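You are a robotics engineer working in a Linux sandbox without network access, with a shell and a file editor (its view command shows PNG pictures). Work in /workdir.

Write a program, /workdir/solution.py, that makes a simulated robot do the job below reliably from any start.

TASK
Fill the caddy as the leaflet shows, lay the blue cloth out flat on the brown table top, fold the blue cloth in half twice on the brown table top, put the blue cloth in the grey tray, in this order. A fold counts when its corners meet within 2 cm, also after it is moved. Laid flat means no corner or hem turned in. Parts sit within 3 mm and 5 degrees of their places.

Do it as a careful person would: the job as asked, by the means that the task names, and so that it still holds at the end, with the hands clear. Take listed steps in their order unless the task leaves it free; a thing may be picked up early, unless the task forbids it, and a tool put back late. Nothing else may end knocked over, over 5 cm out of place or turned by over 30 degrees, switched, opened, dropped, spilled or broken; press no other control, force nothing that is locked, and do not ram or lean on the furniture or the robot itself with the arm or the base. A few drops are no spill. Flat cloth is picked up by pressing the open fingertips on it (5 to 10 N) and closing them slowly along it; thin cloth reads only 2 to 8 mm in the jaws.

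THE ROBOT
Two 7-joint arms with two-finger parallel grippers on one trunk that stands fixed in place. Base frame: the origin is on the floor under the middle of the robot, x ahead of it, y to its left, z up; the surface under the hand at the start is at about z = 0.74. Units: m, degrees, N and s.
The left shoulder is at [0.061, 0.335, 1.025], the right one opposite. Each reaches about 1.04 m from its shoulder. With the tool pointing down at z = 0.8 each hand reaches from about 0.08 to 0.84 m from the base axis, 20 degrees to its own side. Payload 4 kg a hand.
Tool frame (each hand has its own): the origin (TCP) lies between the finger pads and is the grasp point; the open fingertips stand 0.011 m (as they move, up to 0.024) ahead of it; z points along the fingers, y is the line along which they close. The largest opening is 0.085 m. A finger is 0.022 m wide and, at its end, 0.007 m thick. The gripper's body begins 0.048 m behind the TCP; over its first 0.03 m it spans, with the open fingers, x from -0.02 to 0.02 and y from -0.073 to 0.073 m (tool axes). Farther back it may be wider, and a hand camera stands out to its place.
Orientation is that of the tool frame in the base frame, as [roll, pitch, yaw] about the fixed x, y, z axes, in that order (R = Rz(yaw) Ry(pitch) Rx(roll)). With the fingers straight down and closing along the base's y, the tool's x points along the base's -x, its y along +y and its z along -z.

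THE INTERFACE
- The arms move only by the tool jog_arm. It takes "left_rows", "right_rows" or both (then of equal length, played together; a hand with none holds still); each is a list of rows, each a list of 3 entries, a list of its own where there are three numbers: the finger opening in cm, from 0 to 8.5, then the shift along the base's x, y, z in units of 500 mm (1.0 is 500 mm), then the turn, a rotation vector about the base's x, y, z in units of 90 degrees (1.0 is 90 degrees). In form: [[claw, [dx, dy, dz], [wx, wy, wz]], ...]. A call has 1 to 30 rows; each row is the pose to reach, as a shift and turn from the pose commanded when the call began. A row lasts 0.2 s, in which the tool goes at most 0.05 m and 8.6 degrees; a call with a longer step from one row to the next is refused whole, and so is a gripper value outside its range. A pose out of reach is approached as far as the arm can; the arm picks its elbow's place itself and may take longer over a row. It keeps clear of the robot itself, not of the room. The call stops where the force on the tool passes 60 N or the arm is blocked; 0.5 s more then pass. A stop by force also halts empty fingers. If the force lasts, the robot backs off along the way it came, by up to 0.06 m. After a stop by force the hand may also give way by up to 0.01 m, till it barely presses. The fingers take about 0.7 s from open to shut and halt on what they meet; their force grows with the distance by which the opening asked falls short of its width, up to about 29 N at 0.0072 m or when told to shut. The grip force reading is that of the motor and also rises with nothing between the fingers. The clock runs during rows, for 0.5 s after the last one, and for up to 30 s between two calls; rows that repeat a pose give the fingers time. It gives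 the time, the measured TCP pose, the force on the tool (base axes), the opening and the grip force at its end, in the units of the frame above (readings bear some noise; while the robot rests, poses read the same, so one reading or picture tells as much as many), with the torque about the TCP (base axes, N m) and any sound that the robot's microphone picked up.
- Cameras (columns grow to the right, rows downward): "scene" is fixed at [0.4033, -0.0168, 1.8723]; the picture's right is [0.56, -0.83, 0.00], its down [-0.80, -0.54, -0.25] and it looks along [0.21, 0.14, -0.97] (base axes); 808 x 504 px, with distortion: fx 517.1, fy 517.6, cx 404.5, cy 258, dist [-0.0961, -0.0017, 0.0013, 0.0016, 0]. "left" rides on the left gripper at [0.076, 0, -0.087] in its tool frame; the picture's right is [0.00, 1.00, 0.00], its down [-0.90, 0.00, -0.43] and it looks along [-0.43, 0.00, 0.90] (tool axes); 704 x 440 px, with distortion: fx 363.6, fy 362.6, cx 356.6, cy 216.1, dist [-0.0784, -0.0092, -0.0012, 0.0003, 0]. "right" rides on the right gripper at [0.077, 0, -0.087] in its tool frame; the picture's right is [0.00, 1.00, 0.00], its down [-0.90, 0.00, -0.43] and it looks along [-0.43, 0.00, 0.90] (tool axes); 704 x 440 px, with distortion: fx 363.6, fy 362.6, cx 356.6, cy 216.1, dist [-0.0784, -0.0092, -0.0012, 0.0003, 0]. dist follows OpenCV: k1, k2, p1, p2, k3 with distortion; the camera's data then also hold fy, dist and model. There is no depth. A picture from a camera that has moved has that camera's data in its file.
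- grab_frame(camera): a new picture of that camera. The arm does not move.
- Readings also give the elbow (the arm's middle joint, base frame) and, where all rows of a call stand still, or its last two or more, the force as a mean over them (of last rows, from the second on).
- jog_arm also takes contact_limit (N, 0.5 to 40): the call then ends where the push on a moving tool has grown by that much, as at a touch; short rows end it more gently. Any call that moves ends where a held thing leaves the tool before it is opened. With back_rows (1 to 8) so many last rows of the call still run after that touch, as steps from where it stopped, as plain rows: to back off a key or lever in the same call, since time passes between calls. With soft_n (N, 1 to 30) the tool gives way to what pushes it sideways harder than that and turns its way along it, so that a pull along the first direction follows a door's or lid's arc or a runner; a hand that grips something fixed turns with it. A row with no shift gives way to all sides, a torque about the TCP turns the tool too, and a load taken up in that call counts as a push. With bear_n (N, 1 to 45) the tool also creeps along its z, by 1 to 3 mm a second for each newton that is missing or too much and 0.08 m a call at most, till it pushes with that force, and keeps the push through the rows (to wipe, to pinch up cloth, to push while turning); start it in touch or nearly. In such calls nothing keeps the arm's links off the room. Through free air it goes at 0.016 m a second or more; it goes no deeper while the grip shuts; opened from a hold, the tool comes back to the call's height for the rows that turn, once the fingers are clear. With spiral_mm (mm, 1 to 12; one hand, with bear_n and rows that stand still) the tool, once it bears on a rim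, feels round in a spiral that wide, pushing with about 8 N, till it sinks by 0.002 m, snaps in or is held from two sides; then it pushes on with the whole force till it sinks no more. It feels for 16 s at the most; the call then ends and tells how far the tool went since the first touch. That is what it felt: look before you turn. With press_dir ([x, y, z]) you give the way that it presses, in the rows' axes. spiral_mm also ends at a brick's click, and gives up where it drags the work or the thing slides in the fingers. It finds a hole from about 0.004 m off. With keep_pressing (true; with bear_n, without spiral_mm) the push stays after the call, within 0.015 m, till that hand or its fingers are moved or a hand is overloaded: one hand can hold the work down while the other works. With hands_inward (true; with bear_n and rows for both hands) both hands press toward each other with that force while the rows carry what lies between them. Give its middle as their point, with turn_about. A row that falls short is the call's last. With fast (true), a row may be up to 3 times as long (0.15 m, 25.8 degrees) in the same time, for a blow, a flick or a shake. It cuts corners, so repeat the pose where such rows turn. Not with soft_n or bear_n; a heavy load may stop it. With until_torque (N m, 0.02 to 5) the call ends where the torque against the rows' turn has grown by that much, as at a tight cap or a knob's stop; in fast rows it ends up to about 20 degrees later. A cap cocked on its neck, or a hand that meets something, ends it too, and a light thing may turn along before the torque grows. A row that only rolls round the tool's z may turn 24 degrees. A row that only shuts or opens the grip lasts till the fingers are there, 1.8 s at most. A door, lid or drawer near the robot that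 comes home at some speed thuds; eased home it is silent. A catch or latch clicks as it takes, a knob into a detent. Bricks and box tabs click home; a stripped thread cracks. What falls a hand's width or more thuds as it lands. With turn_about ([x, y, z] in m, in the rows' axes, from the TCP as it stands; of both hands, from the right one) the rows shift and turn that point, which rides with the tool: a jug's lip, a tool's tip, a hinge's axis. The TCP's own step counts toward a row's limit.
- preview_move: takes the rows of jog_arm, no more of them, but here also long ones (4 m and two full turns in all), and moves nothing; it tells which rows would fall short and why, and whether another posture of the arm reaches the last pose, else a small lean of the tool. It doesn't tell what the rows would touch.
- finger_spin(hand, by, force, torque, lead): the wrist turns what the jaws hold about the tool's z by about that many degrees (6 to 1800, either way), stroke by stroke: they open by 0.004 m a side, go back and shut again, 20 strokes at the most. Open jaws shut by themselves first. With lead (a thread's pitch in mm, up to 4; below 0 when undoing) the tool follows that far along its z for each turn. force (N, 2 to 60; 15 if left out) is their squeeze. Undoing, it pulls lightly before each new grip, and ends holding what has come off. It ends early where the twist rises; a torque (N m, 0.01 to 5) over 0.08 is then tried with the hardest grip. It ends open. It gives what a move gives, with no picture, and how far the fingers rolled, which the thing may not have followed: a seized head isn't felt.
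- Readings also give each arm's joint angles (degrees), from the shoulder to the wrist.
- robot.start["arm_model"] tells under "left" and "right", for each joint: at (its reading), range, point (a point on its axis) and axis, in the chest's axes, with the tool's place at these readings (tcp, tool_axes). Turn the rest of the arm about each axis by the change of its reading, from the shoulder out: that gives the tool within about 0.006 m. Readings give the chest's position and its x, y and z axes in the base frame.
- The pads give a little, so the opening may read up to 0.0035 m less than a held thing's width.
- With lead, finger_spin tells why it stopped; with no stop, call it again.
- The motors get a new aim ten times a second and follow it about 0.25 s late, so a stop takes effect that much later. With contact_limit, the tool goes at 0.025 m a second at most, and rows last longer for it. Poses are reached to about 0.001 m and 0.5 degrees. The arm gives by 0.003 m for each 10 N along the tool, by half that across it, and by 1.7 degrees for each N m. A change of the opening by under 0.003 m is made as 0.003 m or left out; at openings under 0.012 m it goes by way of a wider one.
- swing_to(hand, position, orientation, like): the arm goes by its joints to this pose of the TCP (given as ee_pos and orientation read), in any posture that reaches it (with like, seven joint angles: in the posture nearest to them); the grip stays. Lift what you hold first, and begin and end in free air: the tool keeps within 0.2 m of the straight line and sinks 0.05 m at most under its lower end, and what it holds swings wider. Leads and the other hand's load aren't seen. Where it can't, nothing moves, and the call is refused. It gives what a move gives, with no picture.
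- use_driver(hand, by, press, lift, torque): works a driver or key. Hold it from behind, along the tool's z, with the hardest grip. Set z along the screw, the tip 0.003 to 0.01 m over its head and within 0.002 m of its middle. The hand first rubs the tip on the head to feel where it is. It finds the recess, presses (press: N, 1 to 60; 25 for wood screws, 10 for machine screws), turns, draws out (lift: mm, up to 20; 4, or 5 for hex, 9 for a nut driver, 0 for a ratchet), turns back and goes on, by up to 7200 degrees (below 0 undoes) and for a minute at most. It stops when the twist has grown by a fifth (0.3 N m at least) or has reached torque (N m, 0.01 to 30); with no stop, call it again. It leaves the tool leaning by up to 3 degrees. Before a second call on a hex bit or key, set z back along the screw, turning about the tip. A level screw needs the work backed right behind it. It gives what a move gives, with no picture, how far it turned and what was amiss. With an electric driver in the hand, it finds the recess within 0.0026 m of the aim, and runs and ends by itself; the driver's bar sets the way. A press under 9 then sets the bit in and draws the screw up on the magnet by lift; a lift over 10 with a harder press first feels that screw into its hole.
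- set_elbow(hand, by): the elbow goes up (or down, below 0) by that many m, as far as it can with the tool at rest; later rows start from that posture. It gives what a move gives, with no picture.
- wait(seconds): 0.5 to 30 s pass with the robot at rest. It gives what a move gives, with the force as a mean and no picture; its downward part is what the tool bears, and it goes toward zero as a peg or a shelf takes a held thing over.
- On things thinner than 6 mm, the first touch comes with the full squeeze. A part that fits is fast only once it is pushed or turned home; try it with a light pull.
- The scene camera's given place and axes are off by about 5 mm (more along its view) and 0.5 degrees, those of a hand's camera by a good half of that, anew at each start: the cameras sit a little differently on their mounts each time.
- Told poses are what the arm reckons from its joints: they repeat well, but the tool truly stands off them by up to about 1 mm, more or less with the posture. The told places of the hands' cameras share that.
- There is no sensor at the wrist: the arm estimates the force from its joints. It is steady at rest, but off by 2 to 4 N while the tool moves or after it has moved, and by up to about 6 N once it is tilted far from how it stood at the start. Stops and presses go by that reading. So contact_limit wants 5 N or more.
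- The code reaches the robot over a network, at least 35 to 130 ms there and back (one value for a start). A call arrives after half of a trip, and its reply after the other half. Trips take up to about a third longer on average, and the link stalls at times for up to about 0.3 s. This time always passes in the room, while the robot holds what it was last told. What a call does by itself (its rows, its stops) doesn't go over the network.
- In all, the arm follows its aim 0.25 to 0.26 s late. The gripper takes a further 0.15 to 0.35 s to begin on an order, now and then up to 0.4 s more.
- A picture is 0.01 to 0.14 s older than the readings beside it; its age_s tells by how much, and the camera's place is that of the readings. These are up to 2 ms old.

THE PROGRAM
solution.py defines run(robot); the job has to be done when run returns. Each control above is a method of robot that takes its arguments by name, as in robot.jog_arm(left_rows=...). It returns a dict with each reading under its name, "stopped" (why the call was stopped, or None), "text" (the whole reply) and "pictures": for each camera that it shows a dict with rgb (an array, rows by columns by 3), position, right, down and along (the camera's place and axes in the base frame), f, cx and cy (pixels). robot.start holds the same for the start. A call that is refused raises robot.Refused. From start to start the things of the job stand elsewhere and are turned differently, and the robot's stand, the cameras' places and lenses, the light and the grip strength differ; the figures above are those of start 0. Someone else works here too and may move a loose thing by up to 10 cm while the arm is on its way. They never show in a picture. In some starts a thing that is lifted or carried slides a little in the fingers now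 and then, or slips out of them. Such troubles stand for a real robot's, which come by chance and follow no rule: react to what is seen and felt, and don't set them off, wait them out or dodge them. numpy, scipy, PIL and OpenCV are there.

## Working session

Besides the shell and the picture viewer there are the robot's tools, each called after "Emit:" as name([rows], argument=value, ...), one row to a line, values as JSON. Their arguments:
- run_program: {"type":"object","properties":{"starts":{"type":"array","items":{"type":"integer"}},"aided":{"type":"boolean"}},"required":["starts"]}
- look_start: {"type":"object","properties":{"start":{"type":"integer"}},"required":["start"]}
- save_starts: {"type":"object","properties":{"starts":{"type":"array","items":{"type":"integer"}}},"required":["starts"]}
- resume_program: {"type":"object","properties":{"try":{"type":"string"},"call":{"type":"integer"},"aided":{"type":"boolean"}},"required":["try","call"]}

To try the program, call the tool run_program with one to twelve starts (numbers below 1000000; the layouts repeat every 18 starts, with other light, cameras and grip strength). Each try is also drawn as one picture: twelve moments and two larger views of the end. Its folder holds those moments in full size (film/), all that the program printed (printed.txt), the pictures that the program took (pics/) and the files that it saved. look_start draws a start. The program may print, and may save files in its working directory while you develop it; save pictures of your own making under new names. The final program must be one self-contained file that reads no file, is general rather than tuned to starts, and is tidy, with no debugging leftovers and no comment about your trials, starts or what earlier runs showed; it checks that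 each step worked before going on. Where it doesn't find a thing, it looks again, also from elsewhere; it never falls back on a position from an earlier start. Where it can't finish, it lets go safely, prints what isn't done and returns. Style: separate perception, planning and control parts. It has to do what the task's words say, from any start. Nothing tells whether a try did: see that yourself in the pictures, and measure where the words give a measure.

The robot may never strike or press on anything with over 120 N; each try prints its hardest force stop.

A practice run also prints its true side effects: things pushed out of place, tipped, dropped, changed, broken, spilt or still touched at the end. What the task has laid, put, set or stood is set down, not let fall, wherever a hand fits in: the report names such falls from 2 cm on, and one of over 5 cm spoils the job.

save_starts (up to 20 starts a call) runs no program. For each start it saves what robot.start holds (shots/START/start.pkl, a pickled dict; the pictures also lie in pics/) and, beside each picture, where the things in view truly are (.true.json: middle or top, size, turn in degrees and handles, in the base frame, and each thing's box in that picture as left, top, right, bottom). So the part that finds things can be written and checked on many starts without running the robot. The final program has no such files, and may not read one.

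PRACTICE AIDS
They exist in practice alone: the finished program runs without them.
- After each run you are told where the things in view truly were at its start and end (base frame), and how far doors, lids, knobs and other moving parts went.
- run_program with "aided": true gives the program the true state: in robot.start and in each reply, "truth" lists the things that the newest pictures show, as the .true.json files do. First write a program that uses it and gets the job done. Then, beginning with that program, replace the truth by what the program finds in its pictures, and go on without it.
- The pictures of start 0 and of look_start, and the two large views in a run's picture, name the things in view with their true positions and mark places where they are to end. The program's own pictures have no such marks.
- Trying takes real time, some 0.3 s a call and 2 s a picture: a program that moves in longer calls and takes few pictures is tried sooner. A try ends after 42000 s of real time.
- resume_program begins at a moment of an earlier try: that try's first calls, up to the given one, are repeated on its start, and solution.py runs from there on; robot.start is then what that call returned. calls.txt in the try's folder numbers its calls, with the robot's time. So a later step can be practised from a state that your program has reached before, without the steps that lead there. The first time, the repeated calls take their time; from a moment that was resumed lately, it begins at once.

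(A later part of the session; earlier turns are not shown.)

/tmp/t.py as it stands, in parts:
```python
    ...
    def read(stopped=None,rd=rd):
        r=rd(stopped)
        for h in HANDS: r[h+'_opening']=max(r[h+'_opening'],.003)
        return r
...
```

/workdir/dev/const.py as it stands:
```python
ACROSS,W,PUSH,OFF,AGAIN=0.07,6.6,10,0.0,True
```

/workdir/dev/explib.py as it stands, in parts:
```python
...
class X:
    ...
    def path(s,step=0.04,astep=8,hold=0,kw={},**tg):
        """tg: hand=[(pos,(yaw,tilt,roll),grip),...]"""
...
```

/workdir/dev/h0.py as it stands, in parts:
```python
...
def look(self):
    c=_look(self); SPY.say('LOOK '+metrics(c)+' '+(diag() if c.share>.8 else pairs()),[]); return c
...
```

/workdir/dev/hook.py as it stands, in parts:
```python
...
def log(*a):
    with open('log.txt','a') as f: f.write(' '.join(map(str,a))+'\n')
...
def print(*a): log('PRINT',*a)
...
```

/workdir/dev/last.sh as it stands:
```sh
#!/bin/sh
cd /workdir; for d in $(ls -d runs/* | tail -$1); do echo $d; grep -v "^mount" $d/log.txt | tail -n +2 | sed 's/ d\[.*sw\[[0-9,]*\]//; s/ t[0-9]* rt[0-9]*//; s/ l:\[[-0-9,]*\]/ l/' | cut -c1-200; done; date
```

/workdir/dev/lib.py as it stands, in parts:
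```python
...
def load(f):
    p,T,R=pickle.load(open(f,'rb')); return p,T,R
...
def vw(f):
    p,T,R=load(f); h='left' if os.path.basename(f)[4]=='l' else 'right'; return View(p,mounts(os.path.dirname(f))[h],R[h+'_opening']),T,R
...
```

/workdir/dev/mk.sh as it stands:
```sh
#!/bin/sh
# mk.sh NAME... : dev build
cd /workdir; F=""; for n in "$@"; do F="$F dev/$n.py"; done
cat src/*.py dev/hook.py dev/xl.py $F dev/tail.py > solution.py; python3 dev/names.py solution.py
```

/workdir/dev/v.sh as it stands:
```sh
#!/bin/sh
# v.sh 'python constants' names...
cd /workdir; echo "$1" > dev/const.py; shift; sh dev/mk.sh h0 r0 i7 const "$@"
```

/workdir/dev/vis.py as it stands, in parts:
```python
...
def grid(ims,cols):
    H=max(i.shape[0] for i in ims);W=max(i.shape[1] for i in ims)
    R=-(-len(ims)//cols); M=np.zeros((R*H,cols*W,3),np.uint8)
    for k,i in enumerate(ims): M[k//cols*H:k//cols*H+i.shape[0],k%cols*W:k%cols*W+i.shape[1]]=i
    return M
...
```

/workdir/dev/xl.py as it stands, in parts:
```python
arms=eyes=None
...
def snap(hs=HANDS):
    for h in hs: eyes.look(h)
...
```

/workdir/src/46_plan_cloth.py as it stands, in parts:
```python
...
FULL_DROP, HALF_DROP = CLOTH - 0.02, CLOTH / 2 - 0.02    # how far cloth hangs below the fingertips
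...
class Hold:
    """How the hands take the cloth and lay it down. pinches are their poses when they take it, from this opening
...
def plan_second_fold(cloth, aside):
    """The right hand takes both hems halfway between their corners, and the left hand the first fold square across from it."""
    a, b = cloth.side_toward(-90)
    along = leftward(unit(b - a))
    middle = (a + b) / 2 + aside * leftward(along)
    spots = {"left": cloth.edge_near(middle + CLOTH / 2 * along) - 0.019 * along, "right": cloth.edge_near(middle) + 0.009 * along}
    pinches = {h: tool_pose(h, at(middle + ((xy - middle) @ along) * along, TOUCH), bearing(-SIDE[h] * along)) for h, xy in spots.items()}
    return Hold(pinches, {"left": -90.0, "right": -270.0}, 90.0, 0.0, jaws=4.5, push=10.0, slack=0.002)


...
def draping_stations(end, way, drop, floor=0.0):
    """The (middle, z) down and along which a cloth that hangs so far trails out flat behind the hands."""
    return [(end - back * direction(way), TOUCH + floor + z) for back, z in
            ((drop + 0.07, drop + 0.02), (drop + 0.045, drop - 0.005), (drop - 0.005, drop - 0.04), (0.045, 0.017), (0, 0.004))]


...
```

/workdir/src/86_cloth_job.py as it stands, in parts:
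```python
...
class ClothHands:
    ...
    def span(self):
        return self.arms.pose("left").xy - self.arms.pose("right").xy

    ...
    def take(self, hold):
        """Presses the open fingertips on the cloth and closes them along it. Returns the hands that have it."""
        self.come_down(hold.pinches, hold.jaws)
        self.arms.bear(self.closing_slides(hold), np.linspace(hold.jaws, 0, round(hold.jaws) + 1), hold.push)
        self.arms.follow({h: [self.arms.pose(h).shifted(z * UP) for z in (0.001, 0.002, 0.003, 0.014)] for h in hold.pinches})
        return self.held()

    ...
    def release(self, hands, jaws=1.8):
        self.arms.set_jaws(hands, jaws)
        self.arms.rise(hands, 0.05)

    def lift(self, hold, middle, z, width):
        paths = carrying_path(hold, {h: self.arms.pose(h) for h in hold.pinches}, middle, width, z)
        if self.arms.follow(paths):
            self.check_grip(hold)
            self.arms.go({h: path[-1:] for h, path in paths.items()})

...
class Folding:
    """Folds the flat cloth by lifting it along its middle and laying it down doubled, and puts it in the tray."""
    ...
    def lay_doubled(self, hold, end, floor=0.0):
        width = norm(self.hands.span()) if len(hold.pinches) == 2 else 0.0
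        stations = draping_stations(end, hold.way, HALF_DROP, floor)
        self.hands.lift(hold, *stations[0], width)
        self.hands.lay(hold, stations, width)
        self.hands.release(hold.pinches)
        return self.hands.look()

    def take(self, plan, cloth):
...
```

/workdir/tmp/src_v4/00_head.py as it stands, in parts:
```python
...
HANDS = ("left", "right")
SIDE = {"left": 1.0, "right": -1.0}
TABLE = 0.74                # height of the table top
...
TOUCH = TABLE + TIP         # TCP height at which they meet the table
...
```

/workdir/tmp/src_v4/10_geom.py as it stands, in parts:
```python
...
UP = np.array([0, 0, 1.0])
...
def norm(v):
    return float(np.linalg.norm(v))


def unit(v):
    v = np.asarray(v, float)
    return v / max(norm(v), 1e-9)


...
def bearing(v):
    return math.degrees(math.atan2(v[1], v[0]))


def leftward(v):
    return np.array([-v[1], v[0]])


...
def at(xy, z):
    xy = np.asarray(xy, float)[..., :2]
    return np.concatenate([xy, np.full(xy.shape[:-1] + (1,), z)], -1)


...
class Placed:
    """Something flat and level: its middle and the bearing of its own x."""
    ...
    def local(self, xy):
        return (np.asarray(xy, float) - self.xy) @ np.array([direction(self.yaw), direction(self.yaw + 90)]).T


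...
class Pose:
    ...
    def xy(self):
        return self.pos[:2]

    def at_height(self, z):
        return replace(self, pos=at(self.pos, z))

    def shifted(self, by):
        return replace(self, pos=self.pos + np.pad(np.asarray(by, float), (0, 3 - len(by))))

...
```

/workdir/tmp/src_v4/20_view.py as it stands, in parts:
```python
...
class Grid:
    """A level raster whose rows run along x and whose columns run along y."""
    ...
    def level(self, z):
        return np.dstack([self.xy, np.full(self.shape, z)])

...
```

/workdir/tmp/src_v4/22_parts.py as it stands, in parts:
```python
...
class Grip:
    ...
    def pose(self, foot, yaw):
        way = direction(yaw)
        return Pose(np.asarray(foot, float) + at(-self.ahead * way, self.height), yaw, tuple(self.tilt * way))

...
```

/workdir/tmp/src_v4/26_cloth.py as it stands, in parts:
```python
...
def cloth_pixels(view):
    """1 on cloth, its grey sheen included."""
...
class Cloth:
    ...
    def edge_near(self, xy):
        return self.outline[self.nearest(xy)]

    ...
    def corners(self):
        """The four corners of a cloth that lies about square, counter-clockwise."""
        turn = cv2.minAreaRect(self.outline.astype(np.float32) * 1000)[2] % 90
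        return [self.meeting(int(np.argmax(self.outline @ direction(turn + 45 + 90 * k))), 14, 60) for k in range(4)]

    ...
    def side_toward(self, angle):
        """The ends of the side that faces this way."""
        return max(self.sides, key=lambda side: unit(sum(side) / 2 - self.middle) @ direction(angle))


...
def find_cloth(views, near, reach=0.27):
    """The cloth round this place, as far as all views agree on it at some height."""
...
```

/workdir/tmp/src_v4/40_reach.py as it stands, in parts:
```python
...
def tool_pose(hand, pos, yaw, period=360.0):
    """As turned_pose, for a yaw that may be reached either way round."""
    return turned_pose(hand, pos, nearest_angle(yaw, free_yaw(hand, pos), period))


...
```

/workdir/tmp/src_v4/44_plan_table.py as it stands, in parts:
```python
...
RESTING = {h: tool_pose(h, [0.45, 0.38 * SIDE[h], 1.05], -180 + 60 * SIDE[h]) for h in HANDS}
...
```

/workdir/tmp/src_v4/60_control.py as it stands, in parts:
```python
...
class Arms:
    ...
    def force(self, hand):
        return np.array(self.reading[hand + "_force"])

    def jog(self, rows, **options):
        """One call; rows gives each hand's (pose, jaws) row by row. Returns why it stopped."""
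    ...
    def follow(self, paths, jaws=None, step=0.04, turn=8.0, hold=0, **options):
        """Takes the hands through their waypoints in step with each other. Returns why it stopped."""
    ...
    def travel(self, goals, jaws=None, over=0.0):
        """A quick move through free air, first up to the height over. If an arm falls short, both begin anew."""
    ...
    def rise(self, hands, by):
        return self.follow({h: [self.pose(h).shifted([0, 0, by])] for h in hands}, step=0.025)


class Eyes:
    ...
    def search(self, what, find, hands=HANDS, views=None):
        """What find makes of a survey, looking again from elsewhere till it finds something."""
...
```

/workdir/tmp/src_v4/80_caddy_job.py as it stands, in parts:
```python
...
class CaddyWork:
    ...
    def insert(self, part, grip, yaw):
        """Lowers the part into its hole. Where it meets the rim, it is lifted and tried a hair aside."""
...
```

View /workdir/tmp/a.png

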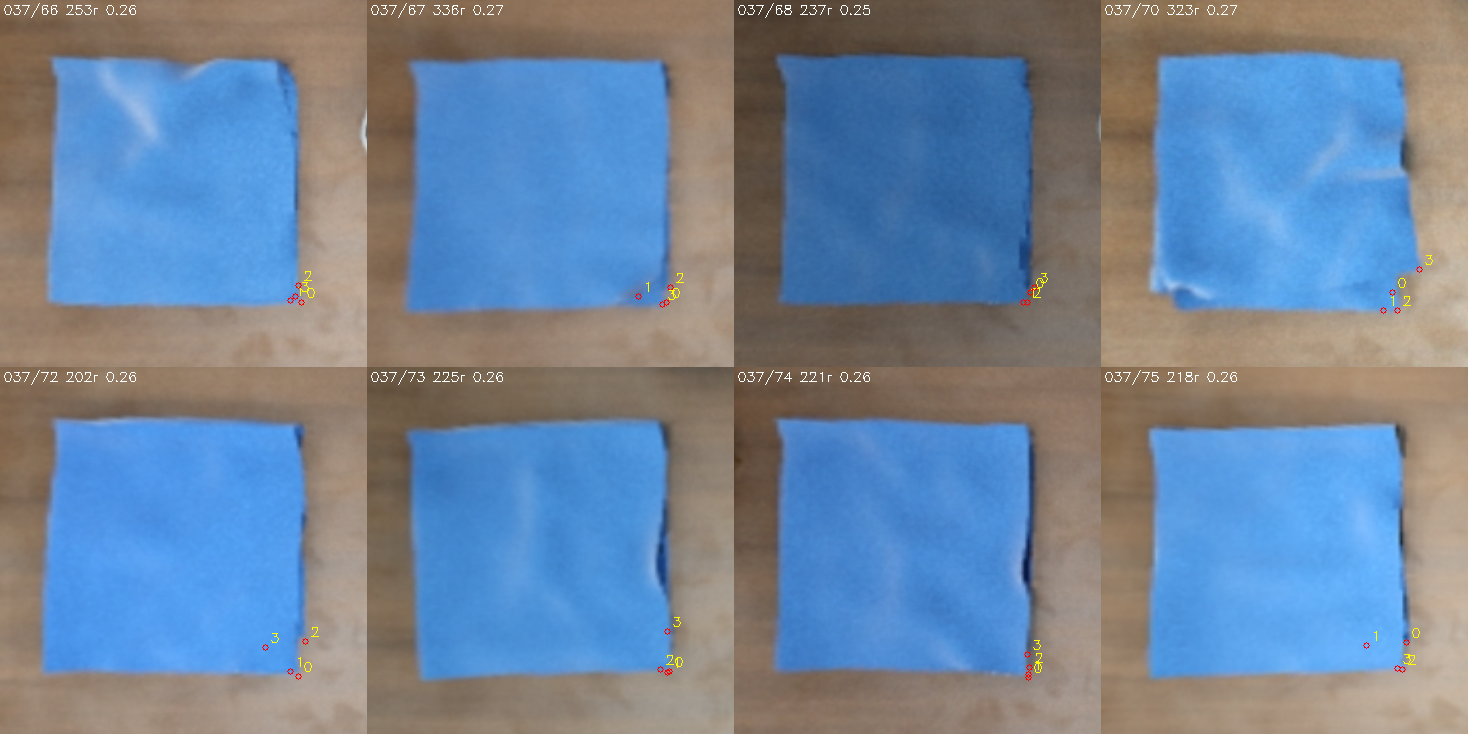

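```bash
cd /workdir && for s in 66 68 72 73 74 75; do echo $s; tail -12 runs/037_start$s/log.txt | grep -v "^LOOK sh 0.[5-9]" | cut -c1-170 | sed 's/ L\[.*sw\[[0-9,]*\]//'; done; python3 - <<'E'
exec(open('/workdir/dev/lib.py').read())
p,T,R=load('runs/037_start73/p225r_look.pkl'); print(T['blue cloth']); print(T.keys())
E
sed -n 195,245p runs/037_start73/calls.txt | cut -c1-150
```

```text
66
LOOK sh 1.01 D414,412 S[294,294,290,291] #198 t308 rt2444 [[344,-201,2],[342,93,3],[636,93,9],[63
  take #203  l:[-130,-131,129,128]o2.0 r:[-130,-131,129,128]o2.0 
  lay #208  l:[129,132,130,129]o2.0 r:[130,133,131,130]o2.0 03:5 12:12
  take #219  l:[-132,130,127,-125]o3.2 r:[131,-131,-128,124]o4.1 03:7 12:10
  lay #224  l:[-132,-131,-122,-128]o3.5 r:[133,132,123,129]o4.1 01:7 02:10 03:5 12:10 13:5 23:6
LOOK sh 0.25 01:7 02:10 03:5 12:10 13:5 23:6 #231 t361 rt3103 [[397,-33,1],[398,-26,1],[407,-31,1
LOOK sh 0.25 01:7 02:10 03:5 12:10 13:5 23:6 #253 t394 rt3226 [[397,-33,1],[398,-26,1],[407,-31,
  take #258  r:[-126,-126,-117,-124]o2.3 01:7 02:10 03:5 12:10 13:5 23:7
  lay #262  r:[-133,-126,-125,-130]o2.3 01:7 02:8 03:6 12:5 13:6 23:10
LOOK sh 0.28 01:7 02:9 03:5 12:5 13:6 23:11 #268 t417 rt3517 [[453,-250,5],[460,-251,6],[460,-256
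END 01:7 02:9 03:5 12:5 13:6 23:11 #275 t428 rt3561 [[453,-250,5],[460,-251,6],[460,-256,5],[456,-246,6]] 0.26
68
LOOK sh 1.00 D410,414 S[288,290,294,293] #182 t302 rt2616 [[347,139,1],[349,-149,9],[639,-149,1],
  take #187  l:[-129,-126,131,127]o2.0 r:[-128,-126,131,128]o2.0 
  lay #192  l:[129,125,133,128]o2.0 r:[127,124,132,126]o2.0 03:5 12:9
  take #203  l:[127,-130,-126,131]o4.0 r:[-127,130,126,-131]o4.0 03:4 12:10
  lay #208  l:[-127,-133,-132,-125]o4.0 r:[127,133,132,125]o4.5 01:8 02:8 03:2 12:7 13:10 23:10
LOOK sh 0.25 01:7 02:7 03:4 12:6 13:11 23:10 #215 t358 rt3315 [[405,-54,2],[399,-50,2],[400,-54,7
LOOK sh 0.25 01:7 02:7 03:4 12:6 13:11 23:10 #237 t393 rt3461 [[405,-54,2],[399,-50,2],[400,-54,7
  take #242  r:[-123,-130,-128,-121]o3.2 01:9 02:7 03:2 12:7 13:11 23:9
  lay #246  r:[-128,-136,-133,-131]o3.2 01:9 02:6 03:4 12:8 13:7 23:7
LOOK sh 0.29 01:9 02:5 03:4 12:7 13:7 23:6 #252 t416 rt3678 [[457,-272,7],[452,-264,8],[453,-271,
END 01:9 02:5 03:4 12:7 13:7 23:6 #271 t449 rt3798 [[419,-261,7],[414,-253,8],[415,-260,10],[417,-258,5]] 0.26
72
  take #153  l:[-133,125,132,-131]o2.0 r:[-132,126,131,-132]o2.0 
  lay #158  l:[128,128,133,131]o2.0 r:[129,129,132,130]o2.0 01:2 23:4
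  take #169  l:[-129,-126,118,129]o6.7 r:[130,127,-117,-128]o3.6 01:3 23:15
  lay #174  l:[-132,-130,-111,-116]o6.7 r:[133,131,112,117]o3.6 01:5 02:21 03:27 12:20 13:23 23:25
LOOK sh 0.27 01:5 02:21 03:26 12:20 13:21 23:24 #181 t278 rt2355 [[415,16,1],[418,20,3],[436,12,
LOOK sh 0.26 01:5 02:21 03:26 12:20 13:21 23:24 #202 t311 rt2475 [[415,16,1],[418,20,3],[436,12,1
  take #207  r:[-143,-130,-122,-125]o2.0 01:13 02:22 03:26 12:10 13:20 23:24
  lay #211  r:[-168,-131,-132,-167]o2.0 03:61 12:12
LOOK sh 0.35 03:61 12:12 #218 t335 rt2720 [[536,-176,1],[609,-245,6],[613,-256,6],[520,-143,50]] 0.33
END 03:61 12:12 #225 t346 rt2761 [[536,-176,1],[609,-245,6],[613,-256,6],[520,-143,50]] 0.33
73
LOOK sh 1.01 D415,411 S[294,293,291,289] #170 t274 rt2116 [[629,-207,2],[335,-197,1],[346,96,1],[
  take #175  l:[131,-130,-131,129]o2.1 r:[130,-132,-131,129]o2.1 
  lay #180  l:[133,131,133,133]o2.1 r:[131,129,134,134]o2.1 01:4 23:6
  take #191  l:[-129,-131,129,115]o3.7 r:[130,132,-128,-114]o2.8 01:3 23:14
  lay #196  l:[-131,-133,-131,-108]o3.7 r:[131,133,131,108]o2.8 01:2 02:5 03:23 12:5 13:25 23:24
LOOK sh 0.26 01:3 02:6 03:24 12:4 13:25 23:23 #203 t329 rt2828 [[403,-23,3],[402,-21,1],[404,-17,
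LOOK sh 0.26 01:3 02:6 03:24 12:4 13:25 23:23 #225 t362 rt2959 [[403,-23,3],[402,-21,1],[404,-17,
  take #230  r:[-131,-134,-133,-110]o3.9 01:4 02:7 03:21 12:5 13:24 23:23
  lay #234  r:[-96,-136,-131,-126]o3.9 01:49 02:46 03:42 12:5 13:11 23:7
LOOK sh 0.30 01:49 02:45 03:42 12:6 13:11 23:6 #241 t385 rt3183 [[650,-188,36],[611,-190,6],[
END 01:4 02:3 03:8 12:5 13:11 23:7 #260 t417 rt3348 [[405,-188,8],[401,-188,6],[406,-189,5],[411,-184,5]] 0.26
74
LOOK sh 1.01 D415,413 S[292,293,294,292] #166 t280 rt2125 [[632,-254,7],[340,-251,2],[341,42,1],[
  take #171  l:[130,-130,-131,130]o2.0 r:[129,-131,-132,129]o2.0 
  lay #176  l:[133,129,133,130]o2.0 r:[133,129,133,130]o2.0 01:8 23:7
  take #187  l:[-133,-132,132,127]o3.5 r:[134,133,-131,-126]o4.0 01:7 23:7
  lay #192  l:[-135,-136,-132,-123]o4.0 r:[135,136,132,123]o4.0 01:9 02:10 03:16 12:4 13:13 23:9
LOOK sh 0.26 01:9 02:10 03:16 12:4 13:12 23:8 #199 t338 rt2798 [[394,-35,10],[394,-32,2],[398,-32
LOOK sh 0.26 01:9 02:10 03:16 12:4 13:12 23:8 #221 t377 rt2963 [[394,-35,10],[394,-32,2],[398,-32
  take #226  r:[-132,-133,-129,-121]o2.9 01:10 02:11 03:16 12:4 13:12 23:8
  lay #230  r:[-136,-138,-132,-131]o2.9 01:9 02:7 03:11 12:6 13:7 23:5
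LOOK sh 0.30 01:9 02:7 03:11 12:6 13:7 23:5 #237 t403 rt3224 [[443,-273,10],[442,-266,5],[447,-
END 01:9 02:7 03:11 12:6 13:7 23:5 #244 t415 rt3264 [[443,-273,10],[442,-266,5],[447,-270,5],[449,-265,5]] 0.26
75
  take #169  l:[131,-126,-129,128]o2.0 r:[131,-126,-129,129]o2.0 
  lay #174  l:[133,116,129,130]o2.0 r:[135,118,129,130]o2.0 01:19 23:2
  take #185  l:[119,107,-128,-129]o3.2 r:[-119,-107,128,129]o3.6 01:21 23:2
  lay #190  l:[-115,-116,-131,-130]o3.6 r:[115,116,131,130]o3.6 01:23 02:16 03:16 12:26 13:24 23:4
LOOK sh 0.26 01:23 02:16 03:16 12:26 13:24 23:4 #197 t312 rt2431 [[431,-91,1],[430,-68,3],[415,-8
LOOK sh 0.26 01:23 02:16 03:16 12:26 13:24 23:4 #218 t348 rt2548 [[431,-91,1],[430,-68,3],[415,-8
  take #223  r:[-109,-112,-125,-123]o4.0 01:23 02:16 03:15 12:25 13:22 23:4
  lay #227  r:[-127,-132,-133,-135]o4.0 01:8 02:6 03:12 12:5 13:5 23:8
LOOK sh 0.28 01:9 02:6 03:11 12:5 13:4 23:7 #234 t376 rt2871 [[563,-354,5],[555,-351,6],[557,-356
END 01:9 02:6 03:11 12:5 13:4 23:7 #241 t388 rt2912 [[563,-354,5],[555,-351,6],[557,-356,6],[553,-351,9]] 0.26
{'name': 'blue cloth', 'centre': [0.476, 0.049, 0.744], 'corners': [[0.398, 0.12, 0.752], [0.402, -0.021, 0.741], [0.552, -0.017, 0.741], [0.543, 0.123, 0.759]], 'top_z': 0.759, 'own_corners': [[0.403, -0.023, 0.743], [0.402, -0.021, 0.741], [0.404, -0.017, 0.741], [0.427, -0.021, 0.741]], 'lies_open': 0.26}
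dict_keys(['cleaning caddy', 'screen cleaner', 'dusting brush', 'swab tube', 'putty tub', 'blue cloth', 'brown table top', 'cloth tray', 'grey tray', 'teal patch lead', 'white spacer', 'teal plug', 'vented cover', 'blue node board', 'board rest', 'cluster base', 'cluster leaflet', 'black usb lead', 'black usb plug', 'caddy leaflet'])
195 320.9 s jog_arm
196 323.9 s jog_arm
197 323.9 s grab_frame
198 324.0 s grab_frame
199 325.2 s jog_arm
200 326.3 s jog_arm
201 328.6 s jog_arm
202 328.7 s grab_frame
203 328.8 s grab_frame
204 330.9 s jog_arm
205 334.5 s jog_arm
206 335.7 s jog_arm
207 335.7 s grab_frame
208 338.8 s jog_arm
209 339.8 s jog_arm
210 339.8 s grab_frame
211 343.0 s jog_arm
212 345.6 s jog_arm
213 346.9 s jog_arm
214 348.3 s jog_arm
215 349.7 s jog_arm
216 350.6 s jog_arm
217 354.1 s jog_arm
218 355.2 s jog_arm
219 355.2 s grab_frame
220 358.3 s jog_arm
221 359.3 s jog_arm
222 359.4 s grab_frame
223 361.7 s jog_arm
224 361.7 s grab_frame
225 361.8 s grab_frame
226 366.1 s jog_arm
227 367.4 s jog_arm
228 368.7 s jog_arm
229 371.2 s jog_arm
230 371.9 s jog_arm
231 372.0 s grab_frame
232 374.4 s jog_arm
233 375.1 s jog_arm
234 378.1 s jog_arm
235 378.2 s grab_frame
236 379.3 s jog_arm
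237 380.5 s jog_arm
238 383.6 s jog_arm
239 384.7 s jog_arm
240 384.7 s grab_frame
241 384.8 s grab_frame
242 387.4 s jog_arm
243 390.5 s jog_arm
244 391.5 s jog_arm
245 391.6 s grab_frame
```

```bash
cd /workdir && sed -i 's/jaws=4.5, push=10.0/jaws=5.0, push=10.0/' src/46_plan_cloth.py && cat > dev/j4.py <<'E'
def probe(xy,yaw,push=4.,tag='',first=False):
    p=tool_pose('right',at(xy,TOUCH+.012),yaw)
    if first: arms.travel({'left':RESTING['left'],'right':p.at_height(.81)},0.,over=.89)
    arms.follow({'right':[p,p.shifted(-.006*UP)]},step=.02)
    arms.jog({'right':[(arms.pose('right'),0.)]*4},bear_n=push); z=arms.pose('right').pos[2]; F=arms.force('right')[2]
    arms.rise(['right'],.012); log(f'PROBE {tag} z{(z-TOUCH)*1e3:.2f} F{F:.1f}'); return z
def lab(H,key,flat):
    F=Folding(H,None,[]); cloth=H.look(); a,b=cloth.side_toward(-90); m=(a+b)/2; u=unit(b-a); v=leftward(u)
    probe(m+.09*u-.025*v,-225,tag='bare',first=True); probe(m+.09*u+.03*v,-225,tag='two'); probe(m+.09*u+.03*v,-225,8.,tag='two 8N')
    C0=corners(); hold=plan_second_fold(cloth,OFF); H.take(hold); log('TRIAL x off',((arms.pose('right').pos[0]-C0[:,0].mean())*1e3).round(1))
    end=np.array([.548,-.03]); cloth=F.lay_doubled(hold,end)
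    tip=min(cloth.corners,key=lambda c:c.xy@[1,1]); w=tip.inward; C=corners(); log('tip',(tip.xy*1e3).round(1),'corners uv',(Placed(tip.xy,bearing(w)-45).local(C[:,:2])*1e3).round().astype(int).tolist())
    for k,s in enumerate((-.02,.008,.014,.02,.026,.034,.06)): probe(tip.xy+(s-.007)*w,bearing(w)-270,tag=f's{s*1e3:.0f}',first=k==0)
    probe(tip.xy+.053*w,bearing(w)-270,8.,tag='s60 8N'); H.look()
E
sh dev/v.sh 'OFF=0.004' j4
```

```text
(no output)
```

Emit:
resume_program(try="040_start80", call=159, aided=true)

```text
start 80: the program ran to its end; ended at 327 s after 58 calls; force stops 0; side effects: none; picture: runs/046_start80/film.png
truly, at the start (base frame, m): cleaning caddy middle [0.697, 0.301, 0.755], turned 84.0 degrees; screen cleaner middle [0.551, 0.275, 0.791], turned -152.0 degrees; dusting brush middle [0.609, 0.248, 0.783], turned -102.0 degrees; swab tube middle [0.459, 0.438, 0.782], turned 78.0 degrees; putty tub middle [0.46, 0.356, 0.769], turned 67.0 degrees; blue cloth middle [0.619, 0.092, 0.756], its own corners [[0.514, 0.145, 0.747], [0.554, 0.108, 0.741], [0.661, -0.002, 0.741], [0.751, 0.135, 0.768]], 28% lying open; brown table top top [0.74, -0.18, 0.74], turned -90.0 degrees; cloth tray top [0.518, -0.133, 0.744], turned -83.0 degrees; grey tray middle [0.518, -0.133, 0.752], turned -83.0 degrees
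truly, at the end (base frame, m): cleaning caddy middle [0.697, 0.302, 0.755], turned 84.0 degrees; screen cleaner middle [0.688, 0.228, 0.799], turned -26.0 degrees; dusting brush middle [0.693, 0.276, 0.791], turned -52.0 degrees; swab tube middle [0.699, 0.321, 0.79], turned 132.0 degrees; putty tub middle [0.704, 0.372, 0.777], turned 147.0 degrees; blue cloth middle [0.493, -0.031, 0.745], its own corners [[0.408, -0.093, 0.745], [0.443, -0.107, 0.741], [0.428, -0.105, 0.743], [0.433, -0.102, 0.742]], 26% lying open; brown table top top [0.74, -0.18, 0.74], turned -90.0 degrees; cloth tray top [0.816, -0.129, 0.744], turned -90.0 degrees; white spacer middle [0.49, -0.36, 0.751], turned -90.0 degrees; white spacer middle [0.565, -0.36, 0.751], turned -90.0 degrees; white spacer middle [0.49, -0.406, 0.751], turned -90.0 degrees; white spacer middle [0.565, -0.406, 0.751], turned -90.0 degrees; white spacer middle [0.49, -0.452, 0.751], turned -90.0 degrees; white spacer middle [0.565, -0.452, 0.751], turned -90.0 degrees
```

```bash
cd /workdir && sh dev/last.sh 1
```

```text
runs/046_start80
PROBE bare z-0.30 F0.9
PROBE two z1.30 F3.1
PROBE two 8N z0.90 F8.0
  take #17  lo3.5 r:[-140,-132,118,115]o2.7 01:10 23:6
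TRIAL x off -4.7
  lay #22  lo4.0 r:[139,105,116,115]o2.7 01:37 02:27 03:26 12:11 13:11 23:4
LOOK sh 0.27 L[140,133,156,130] 01:37 02:24 03:26 12:14 13:11 23:5 #29 [[408,-92,6],[442,-107,1],[428,-105,3],[432,-102,2]] 0.26
tip [408.9 -91.6] corners uv [[-1, -1], [35, -12], [20, -11], [24, -8]]
PROBE s-20 z1.20 F0.7
PROBE s8 z2.50 F0.8
PROBE s14 z1.10 F2.6
PROBE s20 z1.40 F5.0
PROBE s26 z2.00 F4.6
PROBE s34 z2.70 F3.2
PROBE s60 z2.20 F5.2
PROBE s60 8N z2.40 F7.9
LOOK sh 0.27 L[140,134,156,130] 01:38 02:23 03:27 12:15 13:11 23:6 #57 [[408,-93,5],[443,-107,1],[428,-105,3],[433,-102,2]] 0.26
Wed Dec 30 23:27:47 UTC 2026
```

```bash
cd /workdir && cat > dev/j5.py <<'E'
def probe(xy,yaw,push=8.,tag='',first=False,rows=6):
    p=tool_pose('right',at(xy,TOUCH+.014),yaw)
    if first: arms.travel({'left':RESTING['left'],'right':p.at_height(.81)},0.,over=.89)
    arms.follow({'right':[p,p.shifted(-.008*UP)]},step=.02)
    arms.jog({'right':[(arms.pose('right'),0.)]*rows},bear_n=push); z=arms.pose('right').pos[2]; F=arms.force('right')[2]
    arms.rise(['right'],.014); log(f'PROBE {tag} z{(z-TOUCH)*1e3:.2f} F{F:.1f}'); return z
def lips(cloth,way,foot,clear=.013,push=6.):
    a,b=cloth.side_toward(0); along=unit(b-a); out=-leftward(along); m=(a+b)/2; w=foot+clear
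    P={h:tool_pose(h,at(cloth.edge_near(m+SIDE[h]*.058*along)+(clear-foot)/2*out,TOUCH),bearing(-SIDE[h]*along)) for h in HANDS}
    return Hold(P,{'left':way-90,'right':way-270},way+90,way,jaws=100*w,push=push,drift=at(-w/2*out,0))
def lay(H,hold,end,drop):
    width=norm(H.span()) if len(hold.pinches)==2 else 0.; st=draping_stations(end,hold.way,drop)
    H.lift(hold,*st[0],width); log('  hang',((corners()-arms.pose('right').pos)*1e3).round().astype(int).tolist()) if snap(['right']) is None else 0
    H.lay(hold,st,width); H.release(hold.pinches); c=H.look(); log('  top_z',SPY.T['blue cloth']['top_z']); return c
def lab(H,key,flat):
    cloth=H.look(); C0=corners(); hold=replace(plan_second_fold(cloth,OFF),jaws=W); H.take(hold); log('TRIAL',W,'x off',((arms.pose('right').pos[0]-C0[:,0].mean())*1e3).round(1))
    end=np.array([.548,-.03]); cloth=lay(H,hold,end,HALF_DROP-.012)
    if FOOT:
        hold=lips(cloth,0.,FOOT); H.take(hold); cloth=lay(H,hold,end,HALF_DROP-.012)
E
sh dev/v.sh 'OFF=0.0;W=6.9;FOOT=.032' j5
```

```text
(no output)
```

Emit:
resume_program(try="040_start80", call=159, aided=true)

```text
start 80: the program ran to its end; ended at 301 s after 38 calls; force stops 0; side effects: none; picture: runs/047_start80/film.png
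truly, at the start (base frame, m): cleaning caddy middle [0.697, 0.301, 0.755], turned 84.0 degrees; screen cleaner middle [0.551, 0.275, 0.791], turned -152.0 degrees; dusting brush middle [0.609, 0.248, 0.783], turned -102.0 degrees; swab tube middle [0.459, 0.438, 0.782], turned 78.0 degrees; putty tub middle [0.46, 0.356, 0.769], turned 67.0 degrees; blue cloth middle [0.619, 0.092, 0.756], its own corners [[0.514, 0.145, 0.747], [0.554, 0.108, 0.741], [0.661, -0.002, 0.741], [0.751, 0.135, 0.768]], 28% lying open; brown table top top [0.74, -0.18, 0.74], turned -90.0 degrees; cloth tray top [0.518, -0.133, 0.744], turned -83.0 degrees; grey tray middle [0.518, -0.133, 0.752], turned -83.0 degrees
truly, at the end (base frame, m): cleaning caddy middle [0.697, 0.302, 0.755], turned 84.0 degrees; screen cleaner middle [0.688, 0.228, 0.799], turned -26.0 degrees; dusting brush middle [0.693, 0.276, 0.791], turned -52.0 degrees; swab tube middle [0.699, 0.321, 0.79], turned 132.0 degrees; putty tub middle [0.704, 0.372, 0.777], turned 147.0 degrees; blue cloth middle [0.499, -0.033, 0.744], its own corners [[0.416, -0.092, 0.744], [0.448, -0.107, 0.741], [0.428, -0.104, 0.743], [0.431, -0.101, 0.743]], 26% lying open; brown table top top [0.74, -0.18, 0.74], turned -90.0 degrees; cloth tray top [0.816, -0.129, 0.744], turned -90.0 degrees; white spacer middle [0.49, -0.36, 0.751], turned -90.0 degrees; white spacer middle [0.565, -0.36, 0.751], turned -90.0 degrees; white spacer middle [0.49, -0.406, 0.751], turned -90.0 degrees; white spacer middle [0.565, -0.406, 0.751], turned -90.0 degrees; white spacer middle [0.49, -0.452, 0.751], turned -90.0 degrees; white spacer middle [0.565, -0.452, 0.751], turned -90.0 degrees
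```

```bash
cd /workdir && sh dev/last.sh 1
```

```text
runs/047_start80
  take #7  lo2.7 r:[-119,-117,117,114]o3.2 01:5 23:6
TRIAL 6.9 x off 0.5
  hang [[9, 3, -153], [23, -17, -127], [-19, -11, -139], [-9, -6, -140]]
  lay #13  lo2.7 r:[123,89,116,115]o3.2 01:39 02:15 03:11 12:28 13:28 23:5
LOOK sh 0.25 L[140,137,143,139] 01:40 02:13 03:11 12:31 13:30 23:5 #20 [[424,-88,1],[459,-108,1],[429,-100,2],[432,-96,2]] 0.25
  top_z 0.776
  take #24  lo3.2 r:[123,89,117,115]o3.2 01:40 02:14 03:12 12:29 13:29 23:4
  hang [[-20, -3, -155], [-7, -18, -127], [-32, -16, -138], [-16, -14, -138]]
  lay #30  lo3.2 r:[130,99,119,116]o3.2 01:35 02:17 03:17 12:20 13:18 23:5
LOOK sh 0.26 L[129,158,141,142] 01:35 02:17 03:18 12:20 13:18 23:4 #37 [[416,-92,4],[448,-107,1],[428,-104,3],[431,-101,3]] 0.26
  top_z 0.758
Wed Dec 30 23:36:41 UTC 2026
```

```bash
cd /workdir && ls runs/047_start80/*.pkl runs/046_start80/*.pkl | xargs -n1 basename | tr '\n' ' '; cat dev/m.py; python3 - <<'E'
exec(open('/workdir/dev/lib.py').read()); sys.path.insert(0,'dev'); import vis
fs=sorted(glob.glob('runs/047_start80/*snap.pkl'))[:5]+sorted(glob.glob('runs/046_start80/*snap.pkl'))[:4]
ims=[]
for f in fs:
    p,T,R=load(f); im=np.array(p['rgb'])[60:440,130:580,::-1].copy(); im=(255*(im/255.)**.75).astype(np.uint8); cv2.putText(im,f[5:8]+f[-14:],(3,14),0,.5,(255,255,255),1); ims.append(im)
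cv2.imwrite('tmp/a.png',vis.grid(ims,3))
E
```

```text
p001r_run.pkl p002l_look.pkl p003r_look.pkl p018l_snap.pkl p019r_snap.pkl p023l_snap.pkl p024r_snap.pkl p028l_look.pkl p029r_look.pkl p056l_look.pkl p057r_look.pkl p001r_run.pkl p002l_look.pkl p003r_look.pkl p008l_snap.pkl p009r_snap.pkl p011r_snap.pkl p014l_snap.pkl p015r_snap.pkl p019l_look.pkl p020r_look.pkl p025l_snap.pkl p026r_snap.pkl p028r_snap.pkl p031l_snap.pkl p032r_snap.pkl p036l_look.pkl p037r_look.pkl # m.py out cols scale files...
exec(open('/workdir/dev/lib.py').read()); sys.path.insert(0,'dev'); import vis
ims=[]
for f in sys.argv[4:]:
    im=np.ascontiguousarray(load(f)[0]['rgb'][...,::-1]) if f.endswith('pkl') else cv2.imread(f)
    im=cv2.resize(im,None,fx=float(sys.argv[3]),fy=float(sys.argv[3]),interpolation=cv2.INTER_AREA); cv2.putText(im,'/'.join(f.split('/')[-2:])[9:-4],(2,12),0,.4,(0,255,255),1); ims.append(im)
cv2.imwrite(sys.argv[1],vis.grid(ims,int(sys.argv[2])))
```

View /workdir/tmp/a.png

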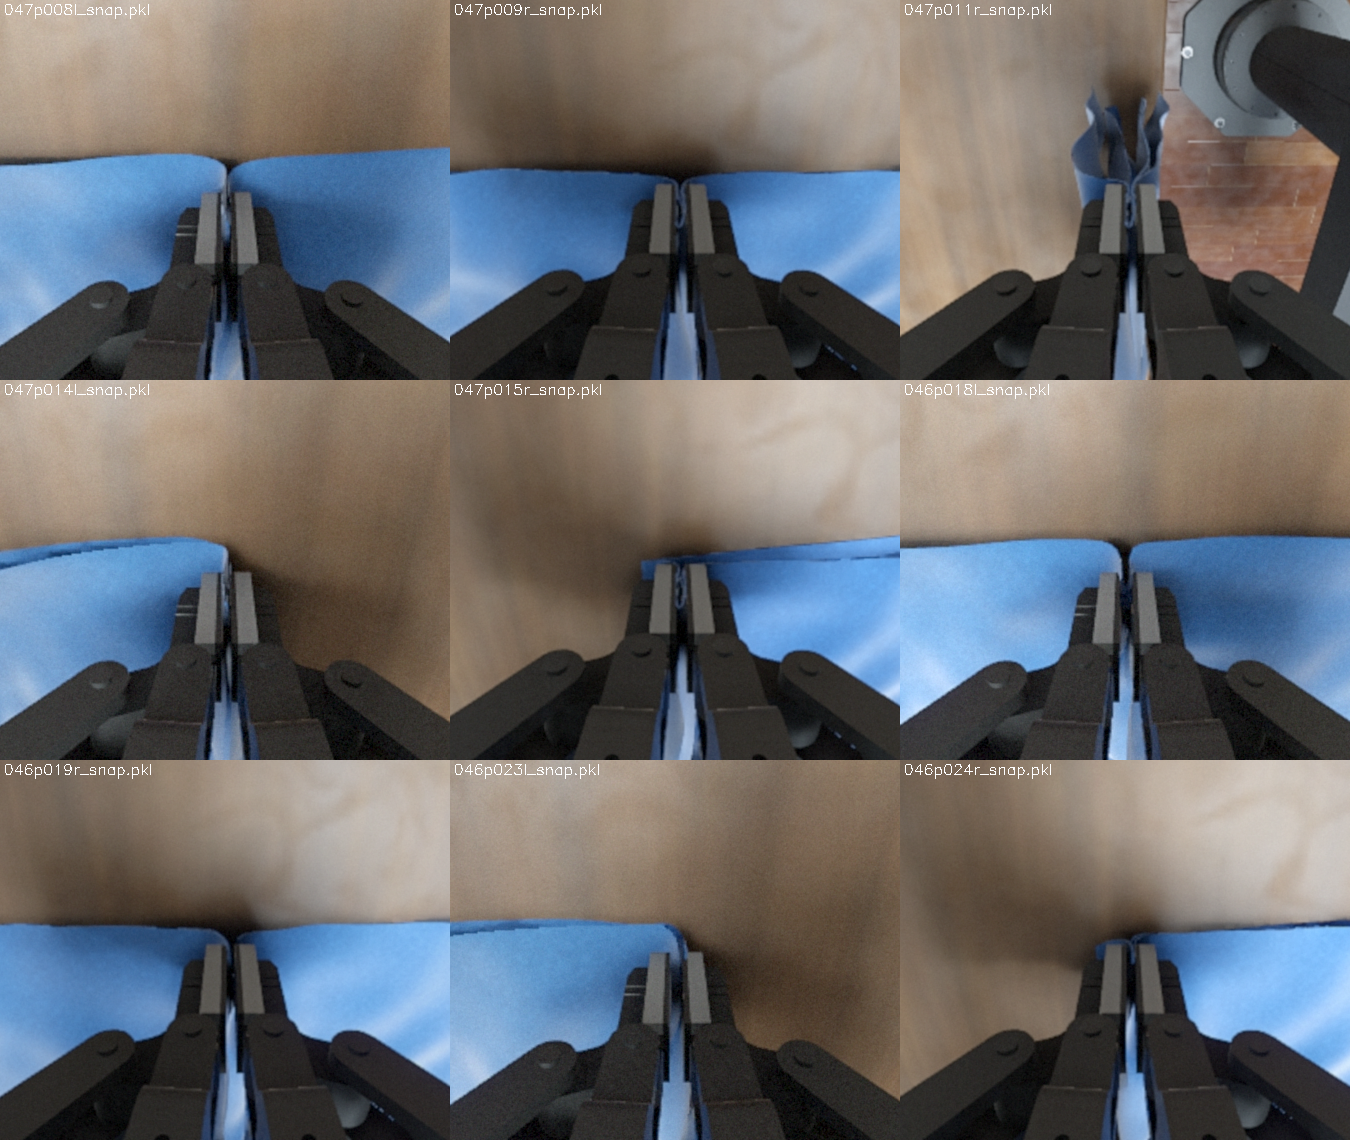

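```bash
cd /workdir && python3 - <<'E'
exec(open('/workdir/dev/lib.py').read()); sys.path.insert(0,'dev'); import vis
fs=[f'runs/047_start80/p{n}r_snap.pkl' for n in('009','011','015','028')]+[f'runs/046_start80/p{n}r_snap.pkl' for n in('019','024')]
for s in (66,68,74,73,75,70):
    g=sorted(glob.glob(f'runs/037_start{s}/*r_snap.pkl')); L=open(f'runs/037_start{s}/log.txt').read().split('\n')
    k=[i for i,l in enumerate(L) if l.startswith('  take') and 'l:[' in l and 'r:[' in l][-1]; n=int(re.search(r'#(\d+)',L[k+1])[1]); fs.append(f'runs/037_start{s}/p{n+2:03d}r_snap.pkl')
ims=[]
for f in fs:
    p,T,R=load(f); im=np.array(p['rgb'])[140:310,280:440,::-1].copy(); im=(255*(im/255.)**.6).astype(np.uint8); im=cv2.resize(im,None,fx=2.3,fy=2.3,interpolation=cv2.INTER_CUBIC); cv2.putText(im,f[5:8]+'/'+f[14:16]+f[-14:-9],(3,14),0,.5,(255,255,255),1); ims.append(im)
cv2.imwrite('tmp/a.png',vis.grid(ims,4))
E
```

```text
(no output)
```

View /workdir/tmp/a.png

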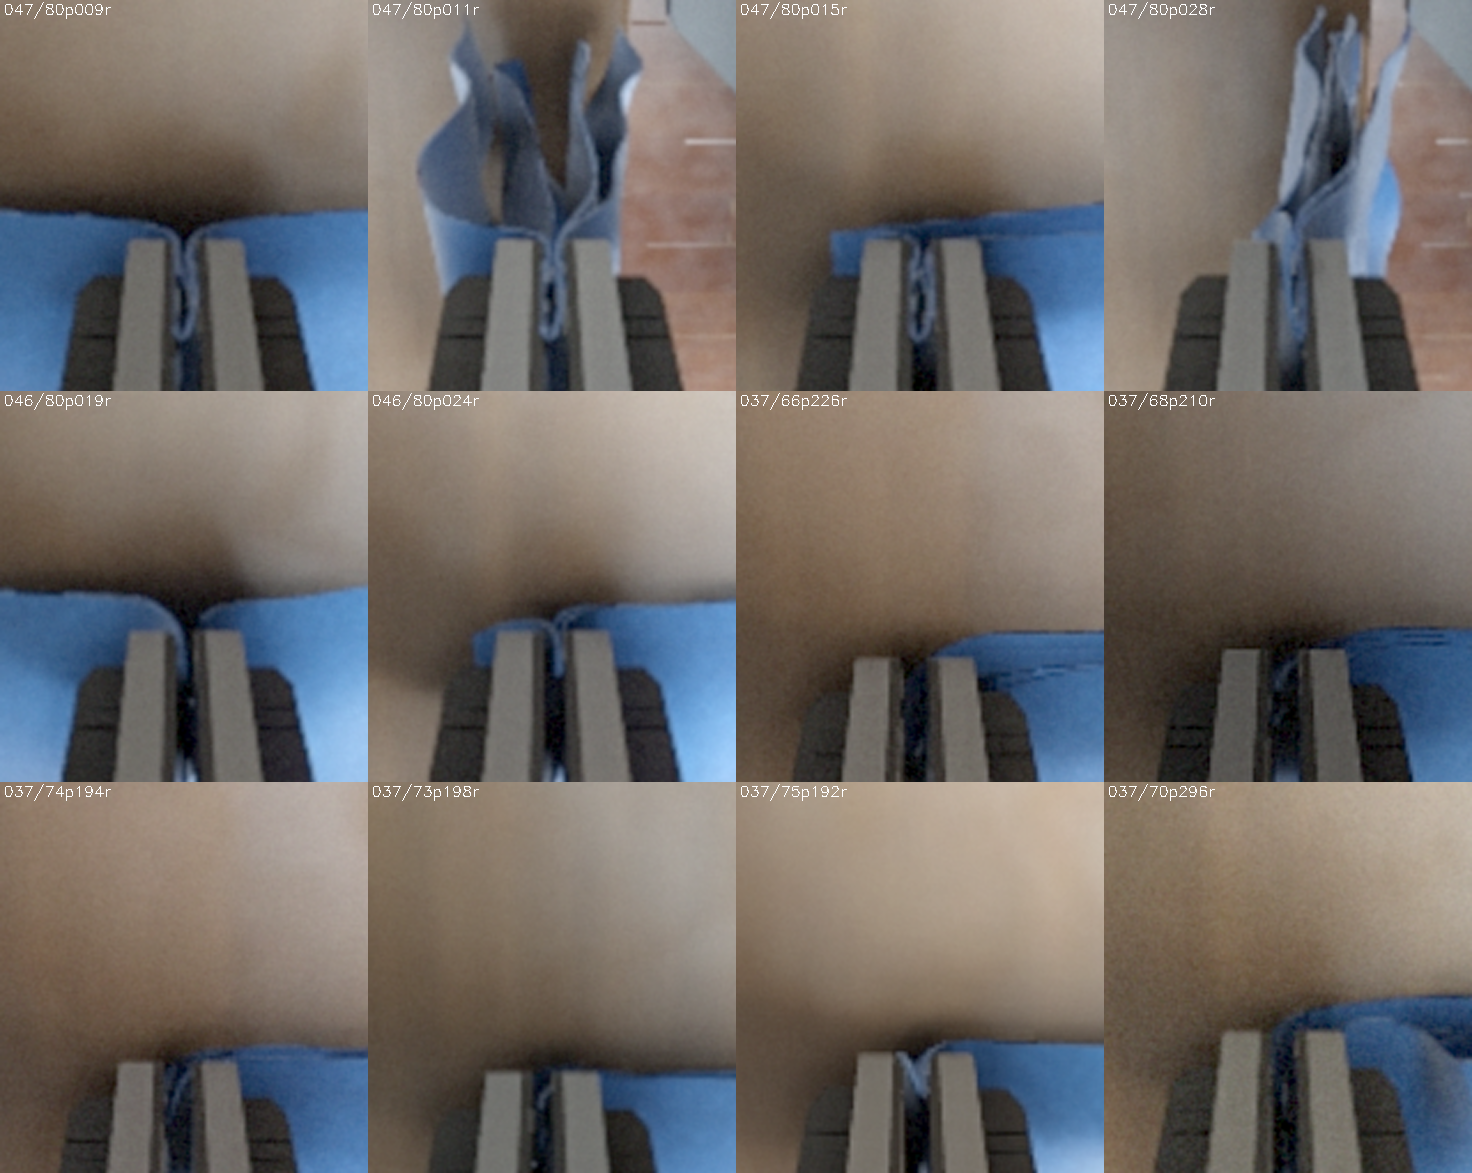

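```bash
cd /workdir
cat > dev/t34.py <<'E'
exec(open('/workdir/dev/lib.py').read())
def overhang(views,cloth,corner,z=TABLE+.002):
    g=Grid(corner.xy-.035,corner.xy+.035,.001)
    seen=np.array([v.seen(cloth_pixels(v),g.level(z)) for v in views])
    both=~(seen<.5).any(0); anyv=(seen>=.5).any(0)
    near=np.linalg.norm(g.xy-corner.xy,axis=2)<.022
    return (ndimage.distance_transform_edt(~both)*(anyv&near)).max()
def tips3d(views,corner):
    g=Grid(corner.xy-.035,corner.xy+.035,.001); ims=[cloth_pixels(v) for v in views]; out=[]
    for v,im in zip(views,ims):
        m=v.seen(im,g.level(TABLE+.002))>=.5; P=g.xy[m]; d=-(P-corner.xy)@corner.inward; out.append(P[d>d.max()-.0012].mean(0))
    base=(views[0].origin[:2]-views[1].origin[:2]); return (out[1]-out[0])@unit(base)*(views[0].origin[2]-TABLE)/norm(base)*1e3+2
rows=[]
for d in sorted(glob.glob('runs/037_start*')+glob.glob('runs/040_start*')):
    for l in open(d+'/log.txt'):
        m=re.match(r'LOOK sh (\S+).*#(\d+)',l)
        if not m or float(m[1])<.96: continue
        n=int(m[2]); (a,T,_),(b,_,_)=vw(f'{d}/p{n-1:03d}l_look.pkl'),vw(f'{d}/p{n:03d}r_look.pkl'); t=T['blue cloth']
        c=find_cloth([a,b],t['centre'][:2]); C=np.array(t['own_corners'])
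        for k in c.corners:
            q=C[np.argmin(np.linalg.norm(C[:,:2]-k.xy,axis=1))]
            rows.append((d[5:8]+d[-2:],n,(q[2]-.74)*1e3,overhang([a,b],c,k),tips3d([a,b],k),k.gap*1e3,norm(q[:2]-k.xy)*1e3))
pickle.dump(rows,open('tmp/t34.pkl','wb'))
A=np.array([r[2:] for r in rows])
for lo,hi in((0,3),(3,6),(6,9),(9,12),(12,15),(15,30)):
    s=A[(A[:,0]>=lo)&(A[:,0]<hi)]
    if len(s): print(lo,hi,len(s),*[np.percentile(s[:,k],[0,10,50,90,100]).round(1) for k in(1,2,3,4)])
E
time python3 dev/t34.py
```

```text
0 3 266 [ 0.   2.   4.   6.3 14.9] [-2.7 -1.   2.5  7.6 25.2] [-1.8  0.9  3.2  6.  18.9] [ 0.1  1.   2.7  5.  42.5]
3 6 79 [1.  2.  4.  7.  9.1] [-1.   2.1  5.2  8.6 11.3] [-1.2  0.8  3.2  5.8 48.4] [0.1 0.8 2.3 4.6 9.8]
6 9 44 [ 1.   3.   7.8 10.6 14.9] [-3.1  2.4 11.3 23.8 25.5] [-5.7  1.2  8.5 13.8 25.3] [ 1.   2.2  9.3 11.7 19.1]
9 12 24 [ 2.   3.   7.3 12.7 14. ] [ 3.8  5.3  9.1 15.3 15.8] [ 1.7  2.4  5.   8.2 10.5] [0.5 1.3 3.7 6.5 6.8]
12 15 8 [ 3.2  5.   7.5 10.  10.2] [ 8.3  8.7 10.6 12.5 12.5] [2.8 2.9 3.9 6.  6.4] [2.  2.  3.3 4.  4.1]
15 30 11 [ 8.  10.2 13.  13.9 14.3] [ 9.7 11.9 16.4 19.1 19.4] [ 4.   5.4  9.8 12.4 13.6] [ 3.2  3.4  5.5 12.  12.4]
real	0m54.175s
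user	0m45.863s
sys	0m8.999s
```

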